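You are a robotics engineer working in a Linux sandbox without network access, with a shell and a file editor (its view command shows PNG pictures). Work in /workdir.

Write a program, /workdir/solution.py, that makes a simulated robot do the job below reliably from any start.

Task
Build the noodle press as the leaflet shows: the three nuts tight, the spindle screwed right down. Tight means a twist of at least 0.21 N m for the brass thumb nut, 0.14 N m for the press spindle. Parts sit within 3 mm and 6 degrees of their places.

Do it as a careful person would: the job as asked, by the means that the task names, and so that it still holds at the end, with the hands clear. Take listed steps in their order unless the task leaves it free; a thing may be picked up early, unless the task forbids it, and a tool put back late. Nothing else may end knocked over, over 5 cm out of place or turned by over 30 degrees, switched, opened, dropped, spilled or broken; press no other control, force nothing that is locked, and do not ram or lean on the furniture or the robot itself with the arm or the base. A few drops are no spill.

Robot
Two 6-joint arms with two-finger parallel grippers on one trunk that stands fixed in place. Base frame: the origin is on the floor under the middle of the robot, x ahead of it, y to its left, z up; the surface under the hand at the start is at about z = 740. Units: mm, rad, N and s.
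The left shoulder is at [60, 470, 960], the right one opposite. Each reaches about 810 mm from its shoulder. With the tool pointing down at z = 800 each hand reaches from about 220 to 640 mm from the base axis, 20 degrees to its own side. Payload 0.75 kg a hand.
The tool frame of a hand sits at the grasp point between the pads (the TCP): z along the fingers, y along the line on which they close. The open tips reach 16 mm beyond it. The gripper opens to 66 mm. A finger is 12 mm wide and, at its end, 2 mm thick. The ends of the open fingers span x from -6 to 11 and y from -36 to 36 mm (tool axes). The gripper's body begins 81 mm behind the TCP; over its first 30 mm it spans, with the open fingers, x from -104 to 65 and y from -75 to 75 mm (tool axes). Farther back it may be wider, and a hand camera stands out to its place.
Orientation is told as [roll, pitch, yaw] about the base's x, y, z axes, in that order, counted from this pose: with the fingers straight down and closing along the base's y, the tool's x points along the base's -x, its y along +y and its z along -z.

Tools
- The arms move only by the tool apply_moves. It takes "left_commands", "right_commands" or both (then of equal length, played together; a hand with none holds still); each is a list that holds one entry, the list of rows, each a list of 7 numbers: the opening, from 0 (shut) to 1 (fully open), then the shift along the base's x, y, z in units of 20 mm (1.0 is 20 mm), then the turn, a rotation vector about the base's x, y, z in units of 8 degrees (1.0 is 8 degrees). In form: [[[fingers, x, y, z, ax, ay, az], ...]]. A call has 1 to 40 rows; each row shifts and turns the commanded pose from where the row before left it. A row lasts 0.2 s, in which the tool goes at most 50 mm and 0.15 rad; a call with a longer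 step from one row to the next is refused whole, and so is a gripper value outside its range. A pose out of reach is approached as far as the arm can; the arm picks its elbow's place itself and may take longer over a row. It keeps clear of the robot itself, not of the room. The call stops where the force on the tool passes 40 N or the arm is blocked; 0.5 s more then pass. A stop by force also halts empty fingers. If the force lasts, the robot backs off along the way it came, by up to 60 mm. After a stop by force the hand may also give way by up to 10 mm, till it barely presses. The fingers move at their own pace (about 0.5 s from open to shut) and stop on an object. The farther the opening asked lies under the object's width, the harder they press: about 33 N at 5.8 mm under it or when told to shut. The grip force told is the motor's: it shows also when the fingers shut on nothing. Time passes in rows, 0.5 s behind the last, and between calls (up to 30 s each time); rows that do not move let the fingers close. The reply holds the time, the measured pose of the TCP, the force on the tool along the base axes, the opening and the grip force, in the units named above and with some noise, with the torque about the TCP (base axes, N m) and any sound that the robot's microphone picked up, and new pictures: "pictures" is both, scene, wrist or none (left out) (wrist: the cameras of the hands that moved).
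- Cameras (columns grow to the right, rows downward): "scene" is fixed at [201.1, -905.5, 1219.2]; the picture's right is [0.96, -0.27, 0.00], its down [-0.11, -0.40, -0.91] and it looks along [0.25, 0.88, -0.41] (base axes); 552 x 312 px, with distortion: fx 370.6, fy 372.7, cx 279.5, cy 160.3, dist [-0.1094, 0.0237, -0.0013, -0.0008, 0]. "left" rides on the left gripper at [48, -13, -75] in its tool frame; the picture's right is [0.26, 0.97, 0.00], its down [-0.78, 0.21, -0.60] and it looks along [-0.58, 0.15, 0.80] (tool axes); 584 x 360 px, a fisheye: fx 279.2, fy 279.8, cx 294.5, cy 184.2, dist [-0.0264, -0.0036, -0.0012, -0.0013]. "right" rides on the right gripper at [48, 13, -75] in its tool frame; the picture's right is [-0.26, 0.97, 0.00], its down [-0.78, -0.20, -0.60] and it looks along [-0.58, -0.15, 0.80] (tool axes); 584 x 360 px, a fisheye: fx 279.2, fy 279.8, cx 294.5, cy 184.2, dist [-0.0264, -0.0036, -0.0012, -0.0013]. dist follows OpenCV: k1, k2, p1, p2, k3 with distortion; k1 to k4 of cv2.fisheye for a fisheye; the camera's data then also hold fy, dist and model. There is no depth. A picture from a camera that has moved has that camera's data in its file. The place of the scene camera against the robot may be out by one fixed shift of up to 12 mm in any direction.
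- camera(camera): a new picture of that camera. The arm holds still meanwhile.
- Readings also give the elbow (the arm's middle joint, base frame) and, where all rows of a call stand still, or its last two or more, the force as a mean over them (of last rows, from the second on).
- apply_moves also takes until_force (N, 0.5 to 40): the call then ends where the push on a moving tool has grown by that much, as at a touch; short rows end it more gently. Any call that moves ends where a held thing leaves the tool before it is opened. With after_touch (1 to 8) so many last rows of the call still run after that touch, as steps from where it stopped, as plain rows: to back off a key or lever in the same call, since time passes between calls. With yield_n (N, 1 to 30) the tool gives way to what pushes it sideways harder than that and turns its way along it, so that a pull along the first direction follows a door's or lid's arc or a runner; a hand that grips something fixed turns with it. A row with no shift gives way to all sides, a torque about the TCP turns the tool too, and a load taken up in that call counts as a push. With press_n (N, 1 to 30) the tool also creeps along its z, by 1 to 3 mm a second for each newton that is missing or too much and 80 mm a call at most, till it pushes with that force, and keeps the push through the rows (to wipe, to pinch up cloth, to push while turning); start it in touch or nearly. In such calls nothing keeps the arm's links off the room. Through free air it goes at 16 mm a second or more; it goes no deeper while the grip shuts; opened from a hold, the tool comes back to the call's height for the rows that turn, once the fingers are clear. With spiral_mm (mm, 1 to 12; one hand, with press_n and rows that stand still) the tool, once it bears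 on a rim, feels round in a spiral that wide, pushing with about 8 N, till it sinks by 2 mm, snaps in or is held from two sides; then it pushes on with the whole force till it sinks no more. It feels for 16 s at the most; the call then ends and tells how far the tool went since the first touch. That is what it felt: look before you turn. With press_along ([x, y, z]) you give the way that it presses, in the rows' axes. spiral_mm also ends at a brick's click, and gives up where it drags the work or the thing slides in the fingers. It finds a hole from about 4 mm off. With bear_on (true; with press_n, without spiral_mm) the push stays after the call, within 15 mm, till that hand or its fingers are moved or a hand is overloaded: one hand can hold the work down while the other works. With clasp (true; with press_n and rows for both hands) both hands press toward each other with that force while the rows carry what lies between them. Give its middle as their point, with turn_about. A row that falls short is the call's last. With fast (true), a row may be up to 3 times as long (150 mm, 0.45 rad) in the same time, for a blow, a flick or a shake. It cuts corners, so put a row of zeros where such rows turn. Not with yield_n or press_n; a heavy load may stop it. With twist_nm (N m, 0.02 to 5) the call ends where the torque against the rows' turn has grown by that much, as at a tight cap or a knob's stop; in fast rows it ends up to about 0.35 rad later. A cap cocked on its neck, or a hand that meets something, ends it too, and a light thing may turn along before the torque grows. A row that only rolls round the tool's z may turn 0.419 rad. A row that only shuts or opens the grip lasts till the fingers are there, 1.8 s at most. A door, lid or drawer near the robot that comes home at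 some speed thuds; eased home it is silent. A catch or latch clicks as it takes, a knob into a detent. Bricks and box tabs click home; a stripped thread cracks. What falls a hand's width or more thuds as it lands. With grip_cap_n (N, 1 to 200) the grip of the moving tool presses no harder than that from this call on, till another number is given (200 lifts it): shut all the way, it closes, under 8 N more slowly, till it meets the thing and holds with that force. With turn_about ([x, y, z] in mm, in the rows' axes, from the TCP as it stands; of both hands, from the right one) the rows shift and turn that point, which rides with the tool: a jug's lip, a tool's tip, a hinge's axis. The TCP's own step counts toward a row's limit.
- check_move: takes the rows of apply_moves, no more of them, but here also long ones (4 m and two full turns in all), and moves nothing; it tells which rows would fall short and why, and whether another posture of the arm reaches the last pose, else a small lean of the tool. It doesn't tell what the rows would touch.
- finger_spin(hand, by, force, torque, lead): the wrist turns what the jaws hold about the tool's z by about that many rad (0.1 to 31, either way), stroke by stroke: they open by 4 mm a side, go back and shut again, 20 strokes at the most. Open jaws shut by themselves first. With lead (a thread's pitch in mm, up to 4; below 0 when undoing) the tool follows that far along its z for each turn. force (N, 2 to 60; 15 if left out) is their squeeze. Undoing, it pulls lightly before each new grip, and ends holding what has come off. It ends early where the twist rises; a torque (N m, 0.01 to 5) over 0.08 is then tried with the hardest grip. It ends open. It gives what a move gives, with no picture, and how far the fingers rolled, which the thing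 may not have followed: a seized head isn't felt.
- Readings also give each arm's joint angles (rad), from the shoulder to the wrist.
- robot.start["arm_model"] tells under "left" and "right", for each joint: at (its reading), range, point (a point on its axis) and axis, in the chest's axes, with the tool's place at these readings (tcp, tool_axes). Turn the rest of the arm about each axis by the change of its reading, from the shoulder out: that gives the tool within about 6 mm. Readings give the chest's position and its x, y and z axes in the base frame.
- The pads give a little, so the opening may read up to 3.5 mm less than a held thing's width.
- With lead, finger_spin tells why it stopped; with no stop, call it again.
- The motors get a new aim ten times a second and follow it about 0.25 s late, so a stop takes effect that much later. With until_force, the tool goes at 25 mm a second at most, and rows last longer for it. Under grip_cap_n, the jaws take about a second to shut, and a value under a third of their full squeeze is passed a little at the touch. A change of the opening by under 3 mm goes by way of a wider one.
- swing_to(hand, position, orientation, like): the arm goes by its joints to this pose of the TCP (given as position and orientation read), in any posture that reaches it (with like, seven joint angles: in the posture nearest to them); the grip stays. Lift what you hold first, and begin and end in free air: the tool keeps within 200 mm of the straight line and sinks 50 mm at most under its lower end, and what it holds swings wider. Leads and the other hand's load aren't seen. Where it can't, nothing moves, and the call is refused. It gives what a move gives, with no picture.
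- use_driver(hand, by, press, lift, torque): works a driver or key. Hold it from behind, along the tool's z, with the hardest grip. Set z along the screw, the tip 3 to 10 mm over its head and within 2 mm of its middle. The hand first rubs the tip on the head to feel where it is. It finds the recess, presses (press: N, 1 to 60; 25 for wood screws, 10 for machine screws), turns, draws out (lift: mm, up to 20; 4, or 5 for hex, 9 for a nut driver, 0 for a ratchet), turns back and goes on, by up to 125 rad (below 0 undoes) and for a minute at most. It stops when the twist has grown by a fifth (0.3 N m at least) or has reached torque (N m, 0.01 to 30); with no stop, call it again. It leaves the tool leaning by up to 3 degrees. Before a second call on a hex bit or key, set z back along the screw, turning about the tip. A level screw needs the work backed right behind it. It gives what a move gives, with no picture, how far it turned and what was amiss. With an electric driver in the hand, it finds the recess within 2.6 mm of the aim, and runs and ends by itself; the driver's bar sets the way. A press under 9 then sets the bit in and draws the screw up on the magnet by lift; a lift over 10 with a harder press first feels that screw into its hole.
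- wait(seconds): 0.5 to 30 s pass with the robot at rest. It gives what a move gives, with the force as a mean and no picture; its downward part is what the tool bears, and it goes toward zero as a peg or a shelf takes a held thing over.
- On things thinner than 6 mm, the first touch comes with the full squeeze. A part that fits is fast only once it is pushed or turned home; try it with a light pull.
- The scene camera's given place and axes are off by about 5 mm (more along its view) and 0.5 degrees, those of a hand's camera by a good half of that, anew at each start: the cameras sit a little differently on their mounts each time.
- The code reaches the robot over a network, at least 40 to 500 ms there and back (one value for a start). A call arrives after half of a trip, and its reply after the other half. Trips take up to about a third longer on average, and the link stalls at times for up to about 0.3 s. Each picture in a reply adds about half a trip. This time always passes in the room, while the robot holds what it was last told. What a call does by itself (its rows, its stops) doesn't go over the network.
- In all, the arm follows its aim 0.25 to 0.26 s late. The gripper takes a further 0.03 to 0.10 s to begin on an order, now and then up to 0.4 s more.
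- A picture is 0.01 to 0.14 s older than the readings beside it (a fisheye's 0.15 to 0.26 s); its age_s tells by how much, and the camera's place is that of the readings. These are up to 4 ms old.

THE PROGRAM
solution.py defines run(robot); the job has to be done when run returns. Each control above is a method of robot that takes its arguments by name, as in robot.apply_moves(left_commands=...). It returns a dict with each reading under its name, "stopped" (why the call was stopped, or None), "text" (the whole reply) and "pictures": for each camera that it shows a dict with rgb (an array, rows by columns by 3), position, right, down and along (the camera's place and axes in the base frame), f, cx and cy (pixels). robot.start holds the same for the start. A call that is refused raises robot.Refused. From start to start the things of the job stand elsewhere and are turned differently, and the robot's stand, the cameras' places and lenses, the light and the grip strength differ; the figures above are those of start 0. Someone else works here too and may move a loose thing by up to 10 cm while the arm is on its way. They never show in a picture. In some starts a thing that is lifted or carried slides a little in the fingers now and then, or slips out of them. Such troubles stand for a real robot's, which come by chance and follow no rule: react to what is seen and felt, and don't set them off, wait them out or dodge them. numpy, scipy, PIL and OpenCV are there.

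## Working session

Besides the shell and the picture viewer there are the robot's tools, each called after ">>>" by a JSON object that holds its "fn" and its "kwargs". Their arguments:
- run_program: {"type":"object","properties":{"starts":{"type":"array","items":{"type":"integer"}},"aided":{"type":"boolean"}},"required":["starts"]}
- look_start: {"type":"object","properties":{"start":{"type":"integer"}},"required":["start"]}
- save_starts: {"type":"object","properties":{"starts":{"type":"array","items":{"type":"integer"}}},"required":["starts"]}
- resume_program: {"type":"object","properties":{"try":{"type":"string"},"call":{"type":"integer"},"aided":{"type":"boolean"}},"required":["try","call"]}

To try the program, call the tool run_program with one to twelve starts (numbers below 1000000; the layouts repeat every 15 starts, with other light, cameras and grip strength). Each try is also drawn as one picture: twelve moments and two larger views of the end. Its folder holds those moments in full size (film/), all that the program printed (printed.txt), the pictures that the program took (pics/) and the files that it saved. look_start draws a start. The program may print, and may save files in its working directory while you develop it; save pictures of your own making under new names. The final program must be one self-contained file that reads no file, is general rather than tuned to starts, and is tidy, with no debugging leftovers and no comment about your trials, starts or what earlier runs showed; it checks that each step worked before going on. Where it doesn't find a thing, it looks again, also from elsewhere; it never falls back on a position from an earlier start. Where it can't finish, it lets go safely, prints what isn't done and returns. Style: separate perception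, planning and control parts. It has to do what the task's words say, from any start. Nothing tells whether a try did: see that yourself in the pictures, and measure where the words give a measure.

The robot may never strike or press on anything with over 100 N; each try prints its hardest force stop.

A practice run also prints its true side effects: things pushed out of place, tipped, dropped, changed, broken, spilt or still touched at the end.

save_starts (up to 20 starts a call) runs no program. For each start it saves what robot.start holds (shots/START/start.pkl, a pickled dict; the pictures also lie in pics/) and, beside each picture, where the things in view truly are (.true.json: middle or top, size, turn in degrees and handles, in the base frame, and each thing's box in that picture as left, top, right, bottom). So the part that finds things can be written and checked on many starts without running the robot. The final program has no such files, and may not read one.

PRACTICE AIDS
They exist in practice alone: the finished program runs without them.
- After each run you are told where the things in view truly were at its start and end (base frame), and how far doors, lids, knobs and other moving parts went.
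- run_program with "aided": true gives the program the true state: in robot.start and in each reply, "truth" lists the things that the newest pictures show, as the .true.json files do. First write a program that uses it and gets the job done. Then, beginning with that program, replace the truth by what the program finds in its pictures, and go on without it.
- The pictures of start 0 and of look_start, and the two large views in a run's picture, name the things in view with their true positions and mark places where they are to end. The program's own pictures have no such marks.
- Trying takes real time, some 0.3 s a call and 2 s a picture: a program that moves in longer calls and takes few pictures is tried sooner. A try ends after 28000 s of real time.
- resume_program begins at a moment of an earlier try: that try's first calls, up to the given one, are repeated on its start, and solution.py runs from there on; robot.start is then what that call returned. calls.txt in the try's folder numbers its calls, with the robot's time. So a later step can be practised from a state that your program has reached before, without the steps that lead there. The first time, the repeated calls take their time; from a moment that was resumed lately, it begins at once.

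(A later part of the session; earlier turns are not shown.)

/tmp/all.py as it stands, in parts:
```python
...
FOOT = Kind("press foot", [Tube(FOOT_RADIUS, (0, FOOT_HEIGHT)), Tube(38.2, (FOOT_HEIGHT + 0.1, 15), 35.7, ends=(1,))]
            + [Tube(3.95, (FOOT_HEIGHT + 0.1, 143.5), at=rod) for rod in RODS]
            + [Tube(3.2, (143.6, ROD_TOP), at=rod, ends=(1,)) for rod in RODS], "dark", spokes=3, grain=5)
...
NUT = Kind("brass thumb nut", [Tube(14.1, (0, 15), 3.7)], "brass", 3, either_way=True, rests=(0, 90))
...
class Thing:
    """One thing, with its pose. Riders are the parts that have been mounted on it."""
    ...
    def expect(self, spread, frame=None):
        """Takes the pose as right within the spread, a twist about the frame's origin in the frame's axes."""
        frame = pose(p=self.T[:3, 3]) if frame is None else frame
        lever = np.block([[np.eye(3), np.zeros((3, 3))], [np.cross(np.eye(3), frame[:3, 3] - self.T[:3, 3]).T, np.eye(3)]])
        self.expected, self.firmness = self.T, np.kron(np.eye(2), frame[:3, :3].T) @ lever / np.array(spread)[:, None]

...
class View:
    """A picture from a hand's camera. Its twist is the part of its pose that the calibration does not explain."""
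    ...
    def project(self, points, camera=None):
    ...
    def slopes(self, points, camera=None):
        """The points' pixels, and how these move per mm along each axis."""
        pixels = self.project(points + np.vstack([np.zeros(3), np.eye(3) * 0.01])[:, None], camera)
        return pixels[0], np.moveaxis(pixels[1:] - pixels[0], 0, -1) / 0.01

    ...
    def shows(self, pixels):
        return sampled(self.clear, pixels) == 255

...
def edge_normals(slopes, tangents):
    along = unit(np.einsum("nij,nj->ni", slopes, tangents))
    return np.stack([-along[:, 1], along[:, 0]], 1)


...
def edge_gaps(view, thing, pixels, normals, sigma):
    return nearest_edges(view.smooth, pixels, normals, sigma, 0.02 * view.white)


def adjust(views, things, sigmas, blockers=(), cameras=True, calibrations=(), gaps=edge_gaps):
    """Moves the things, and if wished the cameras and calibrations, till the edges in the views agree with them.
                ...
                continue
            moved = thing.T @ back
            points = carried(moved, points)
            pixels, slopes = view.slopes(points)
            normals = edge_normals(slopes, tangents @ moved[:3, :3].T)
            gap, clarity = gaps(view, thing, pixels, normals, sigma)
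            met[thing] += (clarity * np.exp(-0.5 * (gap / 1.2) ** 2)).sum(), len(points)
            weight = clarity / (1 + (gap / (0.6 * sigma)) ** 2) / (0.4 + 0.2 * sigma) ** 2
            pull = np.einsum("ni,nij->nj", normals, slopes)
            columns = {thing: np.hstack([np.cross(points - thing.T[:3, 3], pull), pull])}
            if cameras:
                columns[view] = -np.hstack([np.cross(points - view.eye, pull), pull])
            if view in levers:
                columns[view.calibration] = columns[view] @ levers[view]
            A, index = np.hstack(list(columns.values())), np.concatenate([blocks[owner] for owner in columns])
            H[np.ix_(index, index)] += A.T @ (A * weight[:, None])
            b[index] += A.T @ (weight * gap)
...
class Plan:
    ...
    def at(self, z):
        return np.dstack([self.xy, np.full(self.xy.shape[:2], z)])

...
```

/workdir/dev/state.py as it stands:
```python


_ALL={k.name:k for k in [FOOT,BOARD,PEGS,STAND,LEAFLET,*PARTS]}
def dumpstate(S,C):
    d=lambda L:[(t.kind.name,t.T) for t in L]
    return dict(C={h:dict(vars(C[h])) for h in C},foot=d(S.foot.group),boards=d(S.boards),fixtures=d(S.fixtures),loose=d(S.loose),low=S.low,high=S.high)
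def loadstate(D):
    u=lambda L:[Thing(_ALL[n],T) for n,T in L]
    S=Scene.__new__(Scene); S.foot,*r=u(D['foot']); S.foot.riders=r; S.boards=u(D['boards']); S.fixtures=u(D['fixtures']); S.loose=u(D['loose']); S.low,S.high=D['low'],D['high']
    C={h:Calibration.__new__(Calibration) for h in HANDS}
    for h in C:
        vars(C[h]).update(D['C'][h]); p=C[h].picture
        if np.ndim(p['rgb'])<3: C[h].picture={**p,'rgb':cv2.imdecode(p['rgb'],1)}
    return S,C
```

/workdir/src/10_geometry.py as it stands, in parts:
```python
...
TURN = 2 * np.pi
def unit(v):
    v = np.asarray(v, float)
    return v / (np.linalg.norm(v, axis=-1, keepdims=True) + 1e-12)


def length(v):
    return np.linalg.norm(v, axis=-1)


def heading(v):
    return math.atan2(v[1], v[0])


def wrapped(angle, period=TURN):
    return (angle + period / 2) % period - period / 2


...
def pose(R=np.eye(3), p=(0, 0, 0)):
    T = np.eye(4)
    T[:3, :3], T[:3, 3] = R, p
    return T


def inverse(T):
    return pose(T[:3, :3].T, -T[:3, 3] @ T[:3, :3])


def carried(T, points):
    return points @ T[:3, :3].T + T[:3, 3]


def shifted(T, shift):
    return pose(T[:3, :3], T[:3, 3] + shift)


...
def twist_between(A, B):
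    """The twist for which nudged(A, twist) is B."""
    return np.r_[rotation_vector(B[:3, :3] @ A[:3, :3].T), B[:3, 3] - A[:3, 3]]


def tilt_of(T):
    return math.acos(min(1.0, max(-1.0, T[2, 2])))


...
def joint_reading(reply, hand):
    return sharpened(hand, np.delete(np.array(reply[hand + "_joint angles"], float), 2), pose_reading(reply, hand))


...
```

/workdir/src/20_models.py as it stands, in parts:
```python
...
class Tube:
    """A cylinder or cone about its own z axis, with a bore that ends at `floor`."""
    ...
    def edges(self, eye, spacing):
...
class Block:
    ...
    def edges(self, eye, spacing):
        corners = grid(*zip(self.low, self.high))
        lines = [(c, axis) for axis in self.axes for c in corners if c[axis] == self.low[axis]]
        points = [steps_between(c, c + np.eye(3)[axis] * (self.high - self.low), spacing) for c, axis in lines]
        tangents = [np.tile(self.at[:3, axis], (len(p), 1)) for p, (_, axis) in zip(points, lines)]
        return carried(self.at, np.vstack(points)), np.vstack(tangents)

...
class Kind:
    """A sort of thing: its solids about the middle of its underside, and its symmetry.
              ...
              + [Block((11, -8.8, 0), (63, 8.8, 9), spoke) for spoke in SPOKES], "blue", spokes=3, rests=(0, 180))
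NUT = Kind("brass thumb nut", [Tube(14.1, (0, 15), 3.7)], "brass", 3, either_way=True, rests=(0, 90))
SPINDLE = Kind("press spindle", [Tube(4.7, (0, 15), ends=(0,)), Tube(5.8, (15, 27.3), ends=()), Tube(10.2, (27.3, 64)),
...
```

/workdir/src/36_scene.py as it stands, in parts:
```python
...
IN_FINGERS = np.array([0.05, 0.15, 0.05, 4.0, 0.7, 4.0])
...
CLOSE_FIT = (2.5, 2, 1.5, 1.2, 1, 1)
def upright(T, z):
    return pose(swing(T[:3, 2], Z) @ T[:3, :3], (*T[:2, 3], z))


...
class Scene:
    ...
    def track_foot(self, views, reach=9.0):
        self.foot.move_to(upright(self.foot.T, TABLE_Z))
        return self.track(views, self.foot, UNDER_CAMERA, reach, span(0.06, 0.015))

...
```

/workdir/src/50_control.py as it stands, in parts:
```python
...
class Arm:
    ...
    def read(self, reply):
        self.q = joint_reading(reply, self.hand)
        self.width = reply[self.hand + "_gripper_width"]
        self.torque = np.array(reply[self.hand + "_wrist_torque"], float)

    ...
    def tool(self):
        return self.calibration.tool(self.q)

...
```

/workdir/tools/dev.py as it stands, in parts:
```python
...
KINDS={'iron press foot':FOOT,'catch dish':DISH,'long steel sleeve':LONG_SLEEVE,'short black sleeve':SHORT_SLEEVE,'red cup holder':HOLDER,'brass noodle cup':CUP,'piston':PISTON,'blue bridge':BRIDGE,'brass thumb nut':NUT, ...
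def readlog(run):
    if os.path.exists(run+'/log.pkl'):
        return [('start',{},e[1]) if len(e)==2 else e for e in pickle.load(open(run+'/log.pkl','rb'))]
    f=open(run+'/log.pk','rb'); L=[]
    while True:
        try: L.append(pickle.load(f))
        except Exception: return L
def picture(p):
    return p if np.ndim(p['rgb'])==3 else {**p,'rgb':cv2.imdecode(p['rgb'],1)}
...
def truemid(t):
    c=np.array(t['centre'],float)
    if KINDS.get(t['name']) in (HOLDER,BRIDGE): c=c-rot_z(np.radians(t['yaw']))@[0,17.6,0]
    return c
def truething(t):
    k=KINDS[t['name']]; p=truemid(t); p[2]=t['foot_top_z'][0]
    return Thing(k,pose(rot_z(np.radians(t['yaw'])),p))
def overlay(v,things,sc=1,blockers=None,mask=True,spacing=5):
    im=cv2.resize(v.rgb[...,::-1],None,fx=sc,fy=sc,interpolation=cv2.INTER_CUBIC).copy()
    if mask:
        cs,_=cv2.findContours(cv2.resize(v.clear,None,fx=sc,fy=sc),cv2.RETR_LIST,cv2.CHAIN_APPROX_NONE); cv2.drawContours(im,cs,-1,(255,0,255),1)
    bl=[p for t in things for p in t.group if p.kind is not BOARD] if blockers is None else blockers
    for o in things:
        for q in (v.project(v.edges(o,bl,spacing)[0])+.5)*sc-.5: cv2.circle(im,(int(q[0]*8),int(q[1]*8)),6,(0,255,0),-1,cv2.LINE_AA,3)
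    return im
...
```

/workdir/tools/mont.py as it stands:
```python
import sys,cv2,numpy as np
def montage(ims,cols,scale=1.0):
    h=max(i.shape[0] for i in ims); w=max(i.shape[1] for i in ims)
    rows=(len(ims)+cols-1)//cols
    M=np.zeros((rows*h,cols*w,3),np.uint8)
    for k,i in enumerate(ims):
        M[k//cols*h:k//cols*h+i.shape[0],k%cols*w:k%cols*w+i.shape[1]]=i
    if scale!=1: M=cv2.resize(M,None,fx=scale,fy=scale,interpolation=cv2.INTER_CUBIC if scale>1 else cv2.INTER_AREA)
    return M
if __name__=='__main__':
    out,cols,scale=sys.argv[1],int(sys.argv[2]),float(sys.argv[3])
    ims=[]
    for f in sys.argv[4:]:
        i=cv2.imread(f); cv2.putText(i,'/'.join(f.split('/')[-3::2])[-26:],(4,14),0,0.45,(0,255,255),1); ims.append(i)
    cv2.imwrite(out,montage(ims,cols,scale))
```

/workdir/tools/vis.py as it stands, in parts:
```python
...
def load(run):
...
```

```bash
cd /workdir && python tools/tr.py 015_start51 470-597 | grep -v -e state | cut -c1-120
```

```text
470 1129s wiggle, miss (-0.6,0.2,6.1)(0.5,-0.3,0.1)
471 1134s let go, miss (-1.1,0.1,6)(0.6,-0.2,0.1) w16.9
474 1137s track 0.67 foot (332.8,-28.3,815) t0.2 err(3.8,4.7,1) t0
474 1137s seated 0.33 short (342.6,-97.9,844.4) t1.2 err(4.6,5.1,1.4) t0 gap (0.4,0.5,0.3)(1,-0.9,0)
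474 1137s CARRY left short (333.3,140,774.9) t0.0 err(0.3,3,2.9) t0 lean 12>12 w18 to (388,15,821) drop 0
477 1147s track 0.65 short (333.5,145.7,773.3) t0.0 err(0.5,8.7,1.3) t0
479 1150s track 0.67 short (334,145.5,772.9) t0.0 err(1,8.5,0.9) t0
482 1156s close True w17.4 miss (0.7,-1.3,0)(-0.4,-0.4,0.4)
483 1162s enter
484 1162s held 0.62 short (387.7,14.5,926.8) t0.5 err(3.7,8.5,-0.2) t0 slid (1.9,0.1,-1.9)(-0.3,0.2,0)
484 1162s track 0.69 foot (333.4,-25.6,812.9) t0.4 err(4.4,7.4,-1.1) t0
484 1162s seat gap (1.4,2.9,-84.8)(0,0.5,0) miss (-0.8,-2.6,-2.4)(0.2,-0.1,0.2) w17.4
486 1165s held 0.58 short (390.7,16.9,924.8) t0.2 err(3.7,7.9,-0.2) t0 slid (-0.1,0,0)(0,-0.1,0)
486 1165s track 0.70 foot (333.2,-25.4,813.2) t0.4 err(4.2,7.6,-0.8) t0
486 1165s seat gap (-1.8,0.9,-82.7)(0.2,0.4,0) miss (-0.1,0.1,-1.1)(-0.2,-0.2,0.1) w17.4
492 1178s held 0.58 short (390.3,15.1,900.5) t11.5 err(3.3,8.1,0.5) t12 slid (5.3,-0.5,-2.7)(1,12,-0.2)
492 1178s track 0.70 foot (333.6,-25.2,813.3) t0.5 err(4.6,7.8,-0.7) t0
492 1178s seat gap (1.8,-0.5,-59)(-8.9,-6.6,0.1) miss (0,-2.8,3.7)(-0.8,-0.3,0) w16.9
492 1178s entered
493 1181s let go, miss (-1.8,0.1,4.5)(-0.1,0.2,0) w16.9
496 1184s track 0.64 foot (333.7,-24.9,813.1) t0.3 err(4.7,8.1,-0.9) t0
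496 1184s seated 0.55 short (388.9,17.5,843.1) t0.3 err(3.9,8.5,0.1) t0 gap (-0.2,-0.9,1)(0,-0.4,0)
496 1184s CARRY right bridge (533.4,-431.4,764.6) t0.0 err(7.7,5.8,2.6) t0 lean 12>12 w30 to (334,-25,865) drop 0
499 1195s track 0.74 bridge (534.6,-432.8,763.4) t0.0 err(8.9,4.4,1.4) t0
503 1203s close True w30.1 miss (0.8,-0.2,1)(-0.1,-0.1,0)
504 1210s enter
505 1210s held 0.63 bridge (333,-29.4,914.1) t0.5 err(3.2,4.1,1.1) t1 slid (1.8,0,-0.3)(0.3,0.1,0.2)
505 1210s track 0.65 foot (332.9,-28.1,814.1) t0.3 err(3.9,4.9,0.1) t0
505 1210s seat gap (0,1.2,-36.4)(0.6,0.3,0.4) miss (-0.9,-3.8,-1.4)(-0.6,0.1,0) w30.1
511 1224s held 0.63 bridge (334,-27.1,901.9) t0.3 err(3.1,4.5,1.9) t0 slid (0.7,0,-1.4)(0,0.7,0.1)
511 1224s track 0.64 foot (332.9,-28.1,814.3) t0.1 err(3.9,4.9,0.3) t0
511 1224s seat gap (-1,-1,-24.1)(0.1,0.4,0.2) miss (0.7,0.6,14.3)(0.5,-0.4,-0.3) w30.1
511 1224s wiggle, miss (0.7,0.6,14.3)(0.5,-0.4,-0.3)
513 1229s held 0.65 bridge (331.7,-28.8,885.5) t0.4 err(2.9,3.7,1.5) t0 slid (0.1,-0.1,-1)(0.5,-0.6,0.3)
513 1229s track 0.66 foot (332.6,-28.1,814.2) t0.2 err(3.6,4.9,0.2) t0
513 1229s seat gap (1,0.7,-7.8)(0.4,0.4,0.4) miss (-1.6,-0.7,-3.2)(-0.4,0.1,0) w30.1
513 1229s entered
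514 1232s let go, miss (-0.6,-1.1,5.1)(0,-0.3,0) w30.1
517 1235s track 0.66 foot (333,-28.2,814.1) t0.3 err(4,4.8,0.1) t0
517 1235s seated 0.66 bridge (332.2,-28,879.5) t0.4 err(3.4,3.6,1.5) t0 gap (-1,0.5,1.9)(0.1,-0.1,-0.2)
517 1235s CARRY left nut (465.7,124.7,758.3) t0.0 err(0.7,7.7,1.3) t0 lean 0>0 w28 to (268,-2,883) drop 0
520 1246s track 0.57 nut (466.1,127.3,759.2) t0.0 err(1.1,10.3,2.2) t0
525 1257s close True w27.6 miss (0.5,-0.9,-1.2)(-0.1,-0.2,0)
526 1263s enter
527 1263s held 0.51 nut (272.2,-4.1,914.3) t5.4 err(5.2,4.9,-2.7) t0 slid (-1,0.7,0)(-2.6,-4,-0.1)
527 1263s track 0.67 foot (333.1,-25.3,813.6) t0.1 err(4.1,7.7,-0.4) t0
527 1263s seat gap (-4.9,5.8,-24.1)(2.4,4.9,0) miss (2.3,-1.6,2.1)(-0.4,-0.7,-0.2) w27.6
530 1269s held 0.57 nut (269.1,0.9,912.9) t0.3 err(5.1,4.9,-2.1) t5 slid (0.3,0.1,-0.3)(-0.1,0.4,0)
530 1269s track 0.68 foot (333.1,-25.6,813.2) t0.2 err(4.1,7.4,-0.8) t0
530 1269s seat gap (-1.1,-0.1,-23)(-0.3,0,0) miss (-0.1,-0.5,1.3)(0,0.1,0.1) w27.6
536 1282s held 0.57 nut (267.6,1.9,895.2) t4.6 err(4.6,4.9,-0.8) t3 slid (0.4,-0.3,-1.5)(0.1,-4.1,-0.1)
536 1282s track 0.70 foot (333.3,-25.3,813.4) t0.2 err(4.3,7.7,-0.6) t0
536 1282s seat gap (0.4,-0.3,-5.1)(4.3,1.9,0) miss (-1.3,0.5,8.9)(-0.7,0,-0.1) w27.4
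536 1282s wiggle, miss (-1.3,0.5,8.9)(-0.7,0,-0.1)
538 1288s held 0.60 nut (268.7,-0.1,889.4) t3.6 err(4.7,5.9,-1.6) t0 slid (-0.7,0.2,-0.8)(-1.7,1.1,-0.2)
538 1288s track 0.67 foot (333.4,-25.1,813.6) t0.2 err(4.4,7.9,-0.4) t0
538 1288s seat gap (-0.8,1.6,0.9)(2.5,2.9,0) miss (-0.6,-0.6,2.6)(-0.6,0,-0.3) w27.4
538 1288s entered
539 1290s let go, miss (-0.9,-0.6,3.3)(-0.5,0.1,-0.6) w27.4
542 1293s track 0.68 foot (333,-25.5,813.5) t0.1 err(4,7.5,-0.5) t0
542 1293s seated 0.53 nut (267.6,0.9,891.6) t1.3 err(3.6,5.9,0.6) t0 gap (-0.3,0.2,1.5)(0.2,1.1,0)
542 1293s CARRY left nut (518.1,93.8,758.5) t0.0 err(2.1,7.8,1.5) t0 lean 12>12 w28 to (389,18,882) drop 0
544 1299s track 0.59 nut (517.7,97.7,759.8) t0.0 err(1.7,11.7,2.8) t0
550 1313s close True w27.4 miss (-1.7,0.6,-2.8)(-0.1,-0.2,-0.1)
551 1318s enter
552 1318s held 0.53 nut (392.1,14.1,908.9) t6.0 err(6.1,5.1,-3.1) t0 slid (-6,0.8,1.8)(-2.1,-5.8,-0.1)
552 1318s track 0.67 foot (332.9,-25.1,813.6) t0.2 err(3.9,7.9,-0.4) t0
552 1318s seat gap (-4.4,4.6,-18.6)(3.7,4.9,0) miss (-0.9,0.7,-1.7)(0.2,0,0) w27.4
554 1321s held 0.59 nut (389.2,18.3,912.9) t0.7 err(6.2,4.3,-4.1) t6 slid (0,0.2,0.7)(-0.3,0.9,-0.1)
554 1321s track 0.67 foot (332.9,-25.7,813.3) t0.2 err(3.9,7.3,-0.7) t0
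554 1321s seat gap (-1,-0.6,-22.9)(-0.6,0,0) miss (-0.7,0.4,1.9)(-0.4,-0.2,-0.2) w27.4
557 1327s held 0.64 nut (390,17.4,893.1) t5.0 err(6,5.4,-2.9) t2 slid (0.1,0.1,-1.4)(-1,-4.1,0.2)
557 1327s track 0.66 foot (333.3,-25.8,813.5) t0.2 err(4.3,7.2,-0.5) t0
557 1327s seat gap (-2.1,1,-2.9)(3.5,3.4,0) miss (0.8,-0.6,6.9)(-0.7,-0.4,0) w27.3
557 1327s wiggle, miss (0.8,-0.6,6.9)(-0.7,-0.4,0)
559 1333s held 0.38 nut (388.5,18.8,890.6) t9.4 err(5.5,6.8,-1.4) t24 slid (0.6,-0.1,-4.1)(1.3,-4.9,-0.1)
559 1333s track 0.65 foot (333.3,-25.6,813.4) t0.1 err(4.3,7.4,-0.6) t0
559 1333s seat gap (-0.9,0.5,-0.6)(8.2,4.9,0) miss (0,-1,0.6)(-0.5,-0.3,-0.1) w27.3
559 1333s entered
560 1335s let go, miss (-0.7,-0.7,3.4)(-0.2,-0.2,-0.1) w27.3
563 1338s track 0.66 foot (333,-26.1,813.2) t0.1 err(4,6.9,-0.8) t0
563 1338s seated 0.63 nut (388.6,16.9,890.2) t3.4 err(3.6,6.9,-0.8) t0 gap (0.8,-1,0.4)(-1.4,-3,0)
563 1338s CARRY left nut (378,152.3,761.6) t0.0 err(0,3.3,4.6) t0 lean 24>24 w28 to (343,-96,882) drop 0
565 1347s track 0.57 nut (376.8,156.5,758.9) t0.0 err(-1.2,7.5,1.9) t0
568 1352s track 0.57 nut (376.7,156.6,758.6) t0.0 err(-1.3,7.6,1.6) t0
572 1361s close True w27.3 miss (1.1,-1,1.2)(-0.1,-0.1,-0.4)
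573 1369s enter
574 1369s held 0.53 nut (348.6,-98.8,911.7) t2.3 err(7.6,5.2,-2.3) t0 slid (-4.5,0,4.4)(0,-2.3,0)
574 1369s track 0.51 foot (332.8,-24.3,813.6) t0.1 err(3.8,8.7,-0.4) t0
574 1369s seat gap (-6.1,4.9,-21.6)(1,2.1,0) miss (0.1,0.9,2.8)(0.6,-0.2,-0.4) w27.3
577 1375s held 0.50 nut (345.3,-94,914) t0.7 err(7.3,6,-2) t2 slid (0.3,0.3,-0.5)(-0.8,0.2,0.2)
577 1375s track 0.68 foot (332.9,-24.3,813.5) t0.1 err(3.9,8.7,-0.5) t0
577 1375s seat gap (-2.5,-0.1,-23.9)(-0.5,0.6,0) miss (1.3,-0.5,2.3)(-0.2,-0.1,0.1) w27.3
583 1388s held 0.46 nut (343.3,-94.6,893.3) t1.2 err(5.3,7.4,-1.7) t2 slid (1.1,-0.4,-1.4)(0.8,0.8,-0.1)
583 1388s track 0.67 foot (332.7,-24.3,813.8) t0.1 err(3.7,8.7,-0.2) t0
583 1388s seat gap (-0.5,0.7,-3)(0.9,-0.7,0) miss (0.5,-0.9,7.6)(-1,-0.3,0) w27.3
583 1388s wiggle, miss (0.5,-0.9,7.6)(-1,-0.3,0)
585 1394s held 0.47 nut (344.9,-96,888) t2.6 err(6.9,6,-3) t0 slid (-2.2,0.7,2.2)(-1.6,-2.4,0.3)
585 1394s track 0.66 foot (332.6,-24,813.7) t0.1 err(3.6,9,-0.3) t0
585 1394s seat gap (-2.5,2.3,2.2)(1.3,2.3,0) miss (-0.2,-1,3.6)(-0.8,-0.4,-0.2) w27.3
585 1394s wiggle, miss (-0.2,-1,3.6)(-0.8,-0.4,-0.2)
587 1398s held 0.53 nut (347.8,-96.6,907.8) t3.7 err(8.8,4.4,-4.2) t0 slid (-1.9,0.8,3.2)(-1.2,-1.6,-0.6)
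587 1398s track 0.69 foot (332.7,-24.6,813.8) t0.1 err(3.7,8.4,-0.2) t0
587 1398s seat gap (-5.8,2.5,-17.3)(1,3.5,0) miss (0.7,0,-1)(-0.1,0.1,0) w27.3
590 1403s held 0.51 nut (343.4,-92.3,910.6) t0.1 err(8.4,4.7,-4.4) t4 slid (0.1,0,-0.2)(0,-0.1,0.1)
590 1403s track 0.69 foot (332.8,-24.5,813.5) t0.1 err(3.8,8.5,-0.5) t0
590 1403s seat gap (-0.5,-1.9,-20.6)(-0.1,0.2,0) miss (-0.3,1.6,-1)(0.2,0.1,-0.1) w27.3
596 1416s held 0.45 nut (349.9,-98,890.2) t3.2 err(11.9,3,-5.8) t3 slid (-2.8,0.5,3.5)(-1.4,-1.9,0.4)
596 1416s track 0.68 foot (332.9,-24.6,813.8) t0.2 err(3.9,8.4,-0.2) t0
596 1416s seat gap (-7.4,4,0.3)(1,3,0) miss (2.9,-1.3,7.4)(-0.7,-0.7,0.2) w27.3
596 1416s wiggle, miss (2.9,-1.3,7.4)(-0.7,-0.7,0.2)
597 1420s stopped: stopped in row 15 (left hand): the held thing left the tool ['(0.03,0.01,01)'] {}
597 1420s !! SETBACK the left arm was stopped in row 15 (left hand): the held thing left the tool
597 1420s RECOVER [333. -26.1 813.2]
```

```bash
cd /workdir && cat >> tools/dev.py <<'EOF'

class Run:
    """A dev run: views by call number, with the run's own calibration."""
    def __init__(s,name):
        s.dir='/workdir/runs/'+name; s.L=readlog(s.dir); s.first=int(open(s.dir+'/trace.txt').readline().split()[0])
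        s.states=sorted(int(f[-7:-3]) for f in glob.glob(s.dir+'/state_*.pk'))
    def state(s,n):
        return loadstate(pickle.load(open(s.dir+'/state_%04d.pk'%max([m for m in s.states if m<=n] or s.states[:1]),'rb')))
    def reading(s,n):
        last={}
        for _,_,r in s.L[max(0,n-s.first-4):n-s.first+1]: last.update(r)
        return last
    def cams(s,lo=0,hi=99999): return [i+s.first for i,e in enumerate(s.L) if e[0]=='camera' and lo<=i+s.first<=hi]
    def view(s,n,C=None):
        C=C or s.state(n)[1]; r=s.L[n-s.first][2]; (h,p),=r['pictures'].items(); last=s.reading(n)
        v=View(picture(p),C[h],joint_reading(last,h),last[h+'_gripper_width']); v.truth=r.get('truth'); v.call=n; return v
def crop(v,point,half=70,sc=4,things=(),spacing=3):
    im=overlay(v,list(things),sc,mask=False,spacing=spacing); c=(v.project(np.array(point,float))*sc).astype(int); h=half*sc
    im=cv2.copyMakeBorder(im,h,h,h,h,cv2.BORDER_CONSTANT); c=np.clip(c,0,[584*sc,360*sc])
    im=im[c[1]:c[1]+2*h,c[0]:c[0]+2*h].copy(); cv2.putText(im,str(getattr(v,'call','')),(4,16),0,.55,(0,255,255),1); return im
def sheet(ims,cols,name):
    ims=list(ims); ims+= [0*ims[0]]*(-len(ims)%cols)
    cv2.imwrite('/workdir/view/%s.png'%name,np.vstack([np.hstack(ims[i:i+cols]) for i in range(0,len(ims),cols)]))
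def near_truth(v,kind,p):
    c=[t for t in v.truth if KINDS.get(t['name']) is kind]
    return min(c,key=lambda t:length(truemid(t)-p)) if c else None
EOF
cat > /tmp/a.py <<'EOF'
exec(open('/workdir/tools/dev.py').read())
R=Run('015_start51'); ims=[]
for n in (520,527,552,574,585,596):
    v=R.view(n); ims.append(crop(v,carried(v.tool,Z*(20 if n>520 else 55)),55,4))
sheet(ims,3,'a')
for t in R.view(30 if 0 else R.cams()[8]).truth: print(t['name'],t['size'])
EOF
OPENBLAS_NUM_THREADS=1 python /tmp/a.py | sort | uniq
```

```text
blue bridge [148.0, 130.0, 24.0]
brass noodle cup [66.0, 66.0, 50.0]
brass thumb nut [29.0, 29.0, 15.0]
catch dish [89.0, 89.0, 23.0]
iron press foot [190.0, 190.0, 149.0]
long steel sleeve [18.0, 18.0, 60.0]
piston [48.0, 48.0, 62.0]
press spindle [22.0, 100.0, 64.0]
red cup holder [148.0, 130.0, 8.0]
short black sleeve [18.0, 18.0, 45.0]
```

View /workdir/view/a.png

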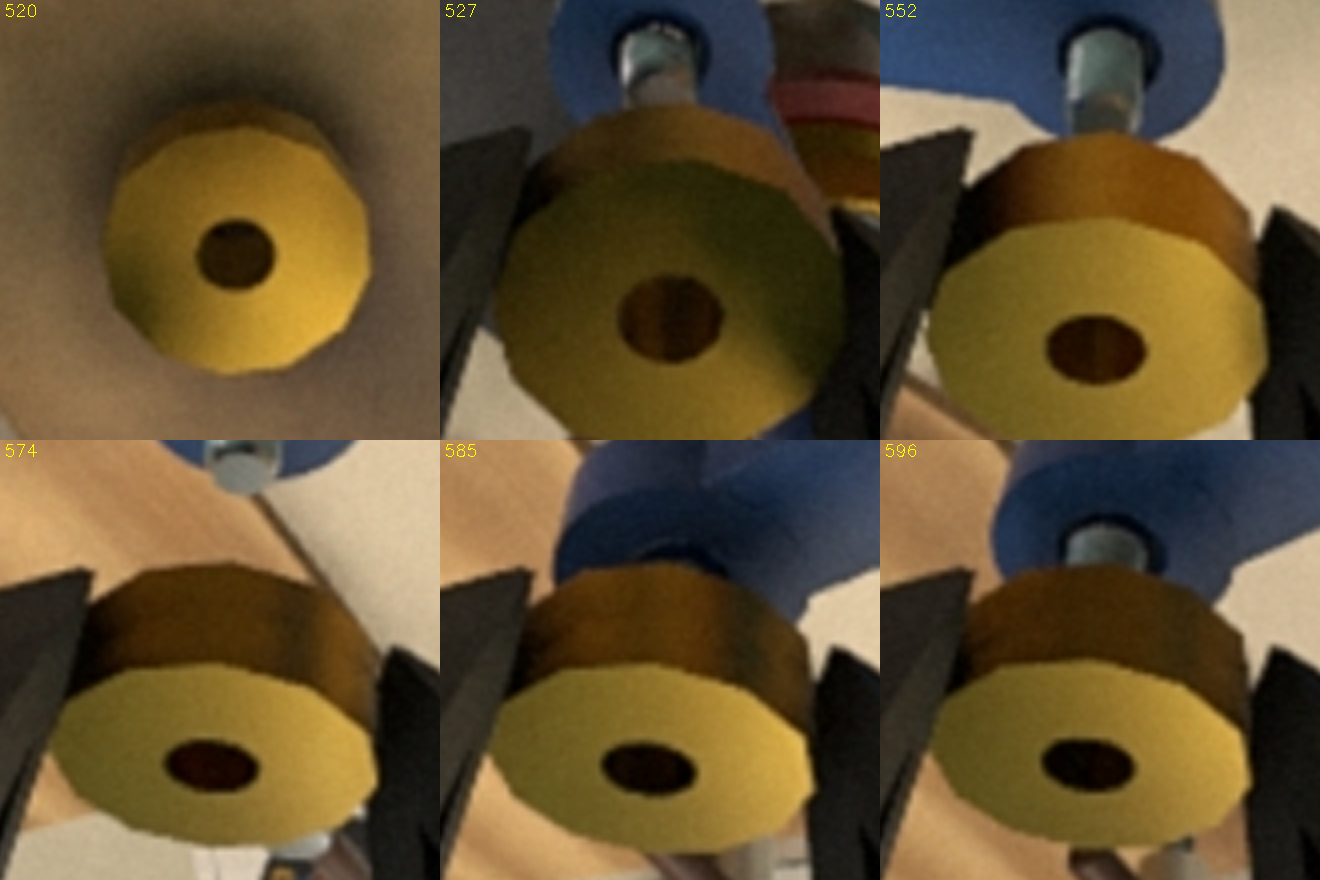

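```bash
cd /workdir && cat > /tmp/a.py <<'EOF'
exec(open('/workdir/tools/dev.py').read())
R=Run('015_start51'); ims=[]
for n in (527,552,574):
  for it in (0,1):
    S,C=R.state(n); v=R.view(n,C); S.track_foot([v])
    off=S.foot.middle-truemid(near_truth(v,FOOT,S.foot.middle))
    t=near_truth(v,NUT,v.tool[:3,3]); p=truemid(t)+off
    part=Thing(NUT,pose(p=p-Z*7.5))
    if it:
        part.expect(IN_FINGERS,v.tool@pose(p=Z*8)); adjust([v],[part],CLOSE_FIT,cameras=False); print(n,part.middle-p,np.degrees(tilt_of(part.T)),carried(inverse(v.tool),np.array([p,part.middle])))
    ims.append(crop(v,p,55,4,[part]))
sheet(ims[::2]+ims[1::2],3,'a')
EOF
OPENBLAS_NUM_THREADS=1 python /tmp/a.py
```

```text
527 [-0.87 -0.66  1.22] 0.7110740900166371 [[ 2.52  0.76  8.25]
 [ 2.33 -0.31  7.03]]
552 [-0.49  0.14  0.24] 0.8602208581757218 [[-1.71  0.07 10.12]
 [-1.39 -0.27  9.8 ]]
574 [-0.5   0.06  1.57] 1.0338785206631533 [[ 1.42 -0.27 13.  ]
 [ 1.14 -0.57 11.4 ]]
```

View /workdir/view/a.png

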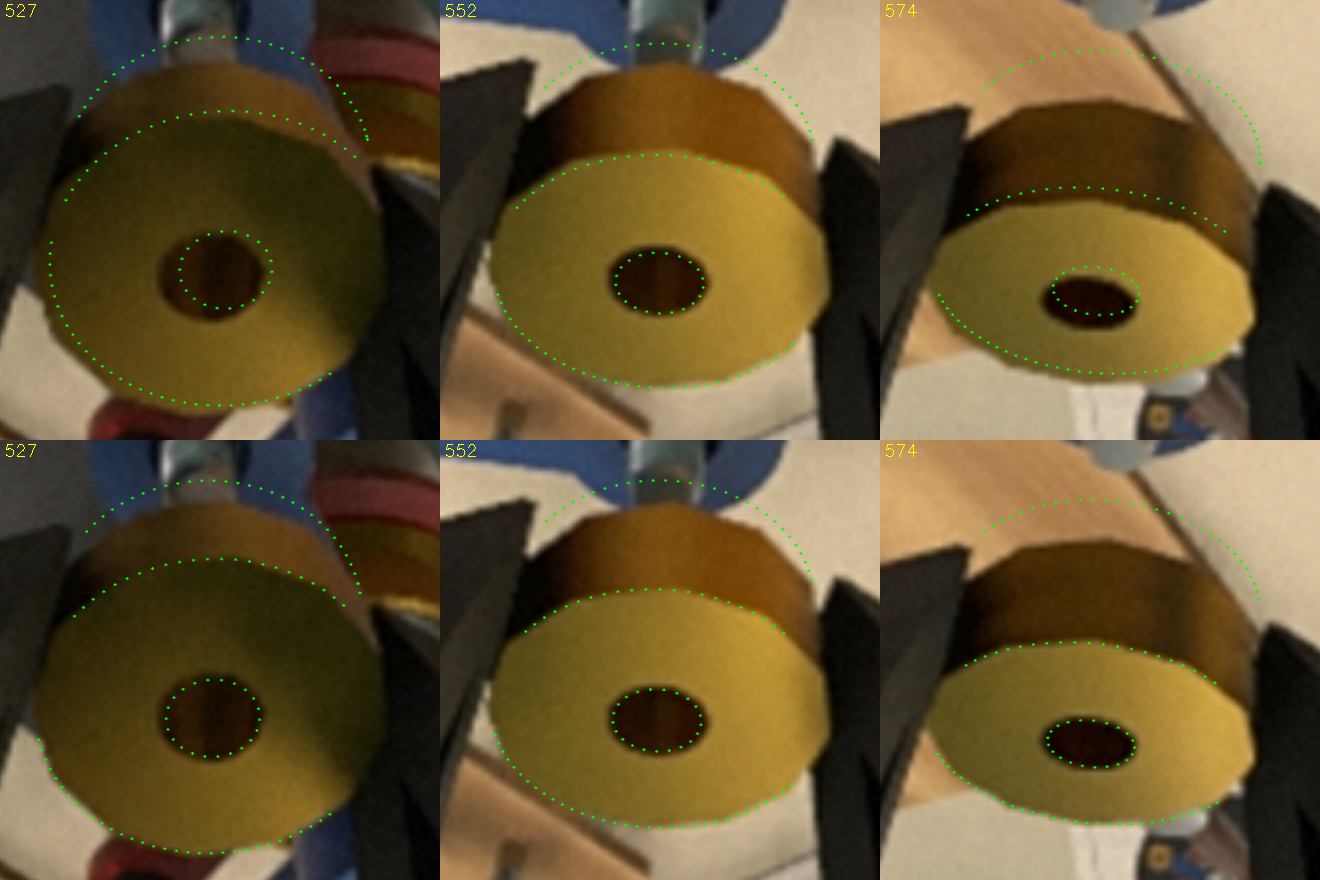

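```bash
cd /workdir && cat > /tmp/a.py <<'EOF'
exec(open('/workdir/tools/dev.py').read())
out=[]
for name in ('015_start51','015_start47','015_start55'):
  R=Run(name)
  for n in R.cams()[::2]:
    r=R.L[n][2]; (h,p),=r['pictures'].items(); eye=np.array(p['position'])
    for t in r['truth']:
        if 'nut' in t['name']:
            d=np.array(t['centre'])-eye; 
            if unit(d)@p['along']>.62: out.append((length(d)/260+2.2*abs(unit(d)[2]),name,n,t['centre']))
out.sort(key=lambda o:o[0]); ims=[]; Rs={}
for s,name,n,c in out[:40]:
    R=Rs.setdefault(name,None) or Run(name); Rs[name]=R
    v=R.view(n)
    if v.shows(v.project(np.array(c))): ims.append(crop(v,np.array(c)+[3,4,0],25,6))
sheet(ims[:12],4,'a')
EOF
OPENBLAS_NUM_THREADS=1 python /tmp/a.py
```

```text
(no output)
```

View /workdir/view/a.png

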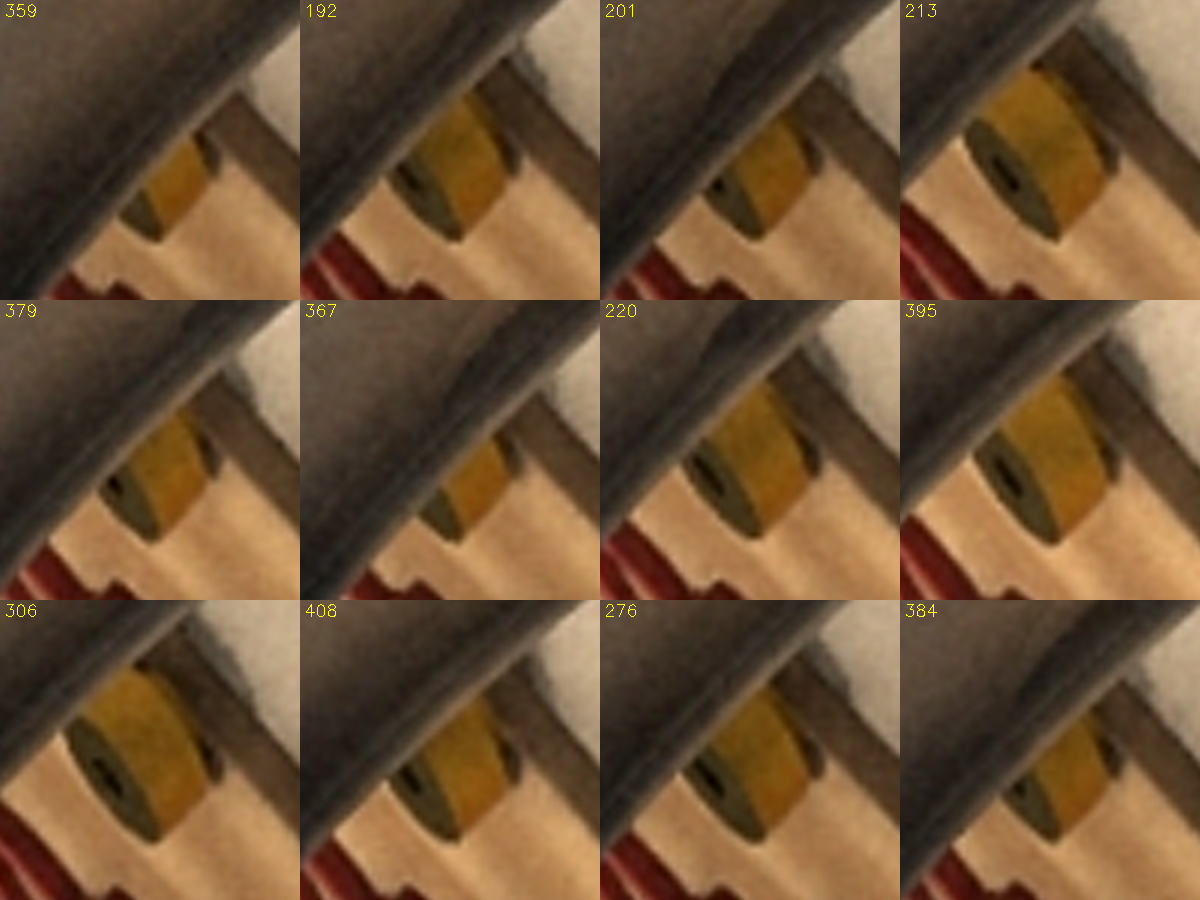

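```bash
cd /workdir && python - <<'EOF'
p='/workdir/src/20_models.py'; s=open(p).read()
s=s.replace('''NUT = Kind("brass thumb nut", [Tube(14.1, (0, 15), 3.7)], "brass", 3, either_way=True, rests=(0, 90))''','''NUT = Kind("brass thumb nut", [Tube(14.15, (4, 15), 4.0), Tube(7, (0, 3.9), 4.0, ends=(0,))], "brass", 3, rests=(0, 90, 180))''')
open(p,'w').write(s)
EOF
cat > tools/modelfit.py <<'EOF'
exec(open('/workdir/tools/dev.py').read())
# ring corrections (dr, dz) for each kind from close views with the truth
acc={}
def tags(kind,P):
    """for each local point: list of (key, direction) pairs"""
    out=[]
    for p in P:
        best=None
        for i,s in enumerate(kind.solids):
            q=carried(s.back,p)
            if isinstance(s,Tube):
                r=length(q[:2]); rad=s.at[:3,:3]@np.r_[q[:2]/r,0]; ax=s.at[:3,2]
                for nm,rs,zs in (('o',s.radii,s.z),('b',s.bores,s.bore_z)):
                    for e in (0,1):
                        if rs[e] and abs(r-rs[e])<1e-3 and abs(q[2]-zs[e])<1e-3: best=[(('r',nm,float(rs[e])),rad),(('z',float(zs[e])),ax)]
                if best is None and s.radii[0]==s.radii[1] and abs(r-s.radii[0])<1e-3: best=[(('r','o',float(s.radii[0])),rad)]
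            elif best is None and abs(abs(q[1])-s.high[1])<1e-3 and s.low[0]<=q[0]<=s.high[0]: best=[(('w',),s.at[:3,1]*np.sign(q[1])),(('z',float(round(q[2],2))),Z)]
        out.append(best or [])
    return out
for name in sys.argv[1:]:
    R=Run(name)
    for n in R.cams(R.states[0]):
        S,C=R.state(n); v=R.view(n,C); ft=near_truth(v,FOOT,np.zeros(3))
        if ft is None or length(v.eye-truemid(ft))>300 or length(S.foot.middle-truemid(ft))>12: continue
        things=[]
        for t in v.truth:
            if KINDS.get(t['name']) not in (None,FOOT) and length(truemid(t)-truemid(ft))<190: things.append((t,truething(t)))
        foot=truething(ft); foot.T[:3,:3]=S.foot.T[:3,:3]; true_foot=foot.T.copy(); foot.T=S.foot.T; off=foot.T[:3,3]-true_foot[:3,3]
        for t,th in things: th.T=shifted(th.T,off)
        S.foot=foot; S.loose=[th for t,th in things]
        if S.track_foot([v])<0.55: continue
        # put the camera into the true frame
        yaw=wrapped(np.radians(ft['yaw'])-heading(foot.T[:3,0]),TURN/3)
        G=upright(pose(foot.T[:3,:3],true_foot[:3,3]),740)@inverse(foot.T); v.pose=G@v.pose; v.eye=v.pose[:3,3]; foot.T=G@foot.T
        for t,th in things: th.T=shifted(th.T,-off); th.T[:3,3]+=(truemid(t)-th.middle)*[0,0,0 if t['tilt']==0 else 1]
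        for t,th in things:
            if t['tilt']>1 or length(th.middle-v.eye)>190: continue
            T0=th.T; th.expect([.012,.012,.01,1.5,1.5,1.5]); sc,cnt=adjust([v],[th],(4,3,2,1.5,1.2,1),S.things,cameras=False)[th]
            if sc<.4 or cnt<30: continue
            P,tg=v.edges(th,S.things,3); px,sl=v.slopes(P); nr=edge_normals(sl,tg); gap,cl=edge_gaps(v,th,px,nr,1.5)
            w=cl/(1+(gap/.8)**2)/.6**2/3; pull=np.einsum('ni,nij->nj',nr,sl)
            A=np.hstack([np.cross(P-th.T[:3,3],pull),pull]); tag=tags(th.kind,carried(inverse(th.T),P))
            keys,H,b,bias=acc.setdefault(th.kind,({},np.zeros((30,30)),np.zeros(30),[]))
            B=np.zeros((len(P),30))
            for i,tt in enumerate(tag):
                for k,d in tt: B[i,keys.setdefault(k,len(keys))]+=pull[i]@(th.T[:3,:3]@d)
            F=np.diag(1/np.array([.012,.012,.012,.8,.8,.8])**2); o=twist_between(T0,th.T); bias.append(np.r_[o[3:]@unit(th.middle-v.eye),o[5]])
            Haa=A.T@(A*w[:,None])+F; Hab=A.T@(B*w[:,None]); ba=A.T@(w*gap)-F@o
            H+=B.T@(B*w[:,None])-Hab.T@np.linalg.solve(Haa,Hab); b+=B.T@(w*gap)-Hab.T@np.linalg.solve(Haa,ba)
for kind,(keys,H,b,bias) in acc.items():
    H=H+np.eye(30)/.5**2; d=np.linalg.solve(H,b); sd=np.sqrt(np.diag(np.linalg.inv(H)))
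    print(kind.name,len(bias),'ray/z bias',np.mean(bias,0),'sd',np.std(bias,0),' '.join('%s:%+.2f(%.2f)'%(''.join(map(str,k)),d[i],sd[i]) for k,i in sorted(keys.items()) if sd[i]<.3))
EOF
OPENBLAS_NUM_THREADS=1 python tools/modelfit.py 015_start51 015_start54 > /tmp/o1 & OPENBLAS_NUM_THREADS=1 python tools/modelfit.py 015_start47 015_start55 > /tmp/o2; wait; cat /tmp/o1; echo; cat /tmp/o2
```

```text
short black sleeve 12 ray/z bias [-0.84  0.56] sd [0.94 1.  ] rb4.55:+0.11(0.05) ro9.0:+0.08(0.04) z45.0:+0.05(0.28)
catch dish 17 ray/z bias [0.02 0.48] sd [0.53 0.75] rb33.0:-0.12(0.06) rb42.1:+0.10(0.05) ro33.6:+0.15(0.23) ro44.7:+0.19(0.05) z2.0:+0.83(0.13) z23.0:+0.21(0.11)
long steel sleeve 19 ray/z bias [-1.16  1.11] sd [1.49 0.96] rb4.55:-0.00(0.04) ro9.0:+0.06(0.03) z60.0:+0.70(0.22)
piston 7 ray/z bias [-1.91  1.91] sd [1.87 1.35] ro8.0:+0.01(0.05) ro24.0:+0.51(0.07) z12.0:-0.08(0.27) z62.0:-0.02(0.28)
red cup holder 21 ray/z bias [-1.09  1.14] sd [0.61 0.57] rb4.6:+0.03(0.05) rb29.5:+0.17(0.04) ro12.8:+0.21(0.02) ro39.0:+0.18(0.02) w:+0.10(0.02) z0.0:+0.74(0.18) z8.0:+0.49(0.17)
brass cup 17 ray/z bias [-1.42  1.51] sd [1.2  1.09] rb25.0:+0.37(0.05) rb27.3:+0.39(0.07) ro27.4:+0.27(0.06) ro33.0:+0.23(0.06) z32.0:+0.40(0.25) z50.0:+0.27(0.22)
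blue bridge 11 ray/z bias [-0.86  1.48] sd [1.44 0.86] rb4.4:+0.11(0.11) rb6.3:-0.00(0.06) ro13.0:+0.08(0.05) ro15.0:+0.14(0.04) w:+0.13(0.03) z0.0:+0.96(0.21) z9.0:+0.85(0.21) z24.0:+0.52(0.20)
brass thumb nut 2 ray/z bias [-1.35  1.36] sd [0.3  0.28] rb4.0:+0.20(0.08) ro14.15:+0.17(0.10)

catch dish 29 ray/z bias [-0.23  0.91] sd [1.08 0.7 ] rb33.0:-0.04(0.05) rb42.1:+0.24(0.04) ro33.6:+0.49(0.16) ro44.7:+0.25(0.04) z0.0:+0.83(0.24) z2.0:+0.95(0.10) z23.0:+0.44(0.09)
long steel sleeve 42 ray/z bias [-0.86  0.95] sd [0.98 0.64] rb4.55:+0.01(0.03) ro9.0:+0.03(0.02) z0.0:+0.33(0.21) z60.0:+0.77(0.15)
short black sleeve 7 ray/z bias [-0.24  0.4 ] sd [0.74 0.72] rb4.55:+0.06(0.05) ro9.0:-0.00(0.04) z45.0:+0.34(0.30)
red cup holder 17 ray/z bias [-1.12  1.2 ] sd [0.84 0.88] rb4.6:+0.25(0.07) rb29.5:+0.22(0.03) ro12.8:+0.16(0.03) ro39.0:+0.22(0.03) w:+0.04(0.02) z0.0:+0.69(0.18) z8.0:+0.59(0.18)
brass cup 8 ray/z bias [-1.53  1.46] sd [1.1  1.05] rb25.0:+0.41(0.07) rb27.3:+0.44(0.10) ro27.4:+0.19(0.08) ro33.0:+0.33(0.09) z32.0:-0.00(0.28) z50.0:+0.13(0.25)
piston 7 ray/z bias [-1.53  1.68] sd [1.83 1.73] ro8.0:-0.08(0.05) ro24.0:+0.56(0.10)
```

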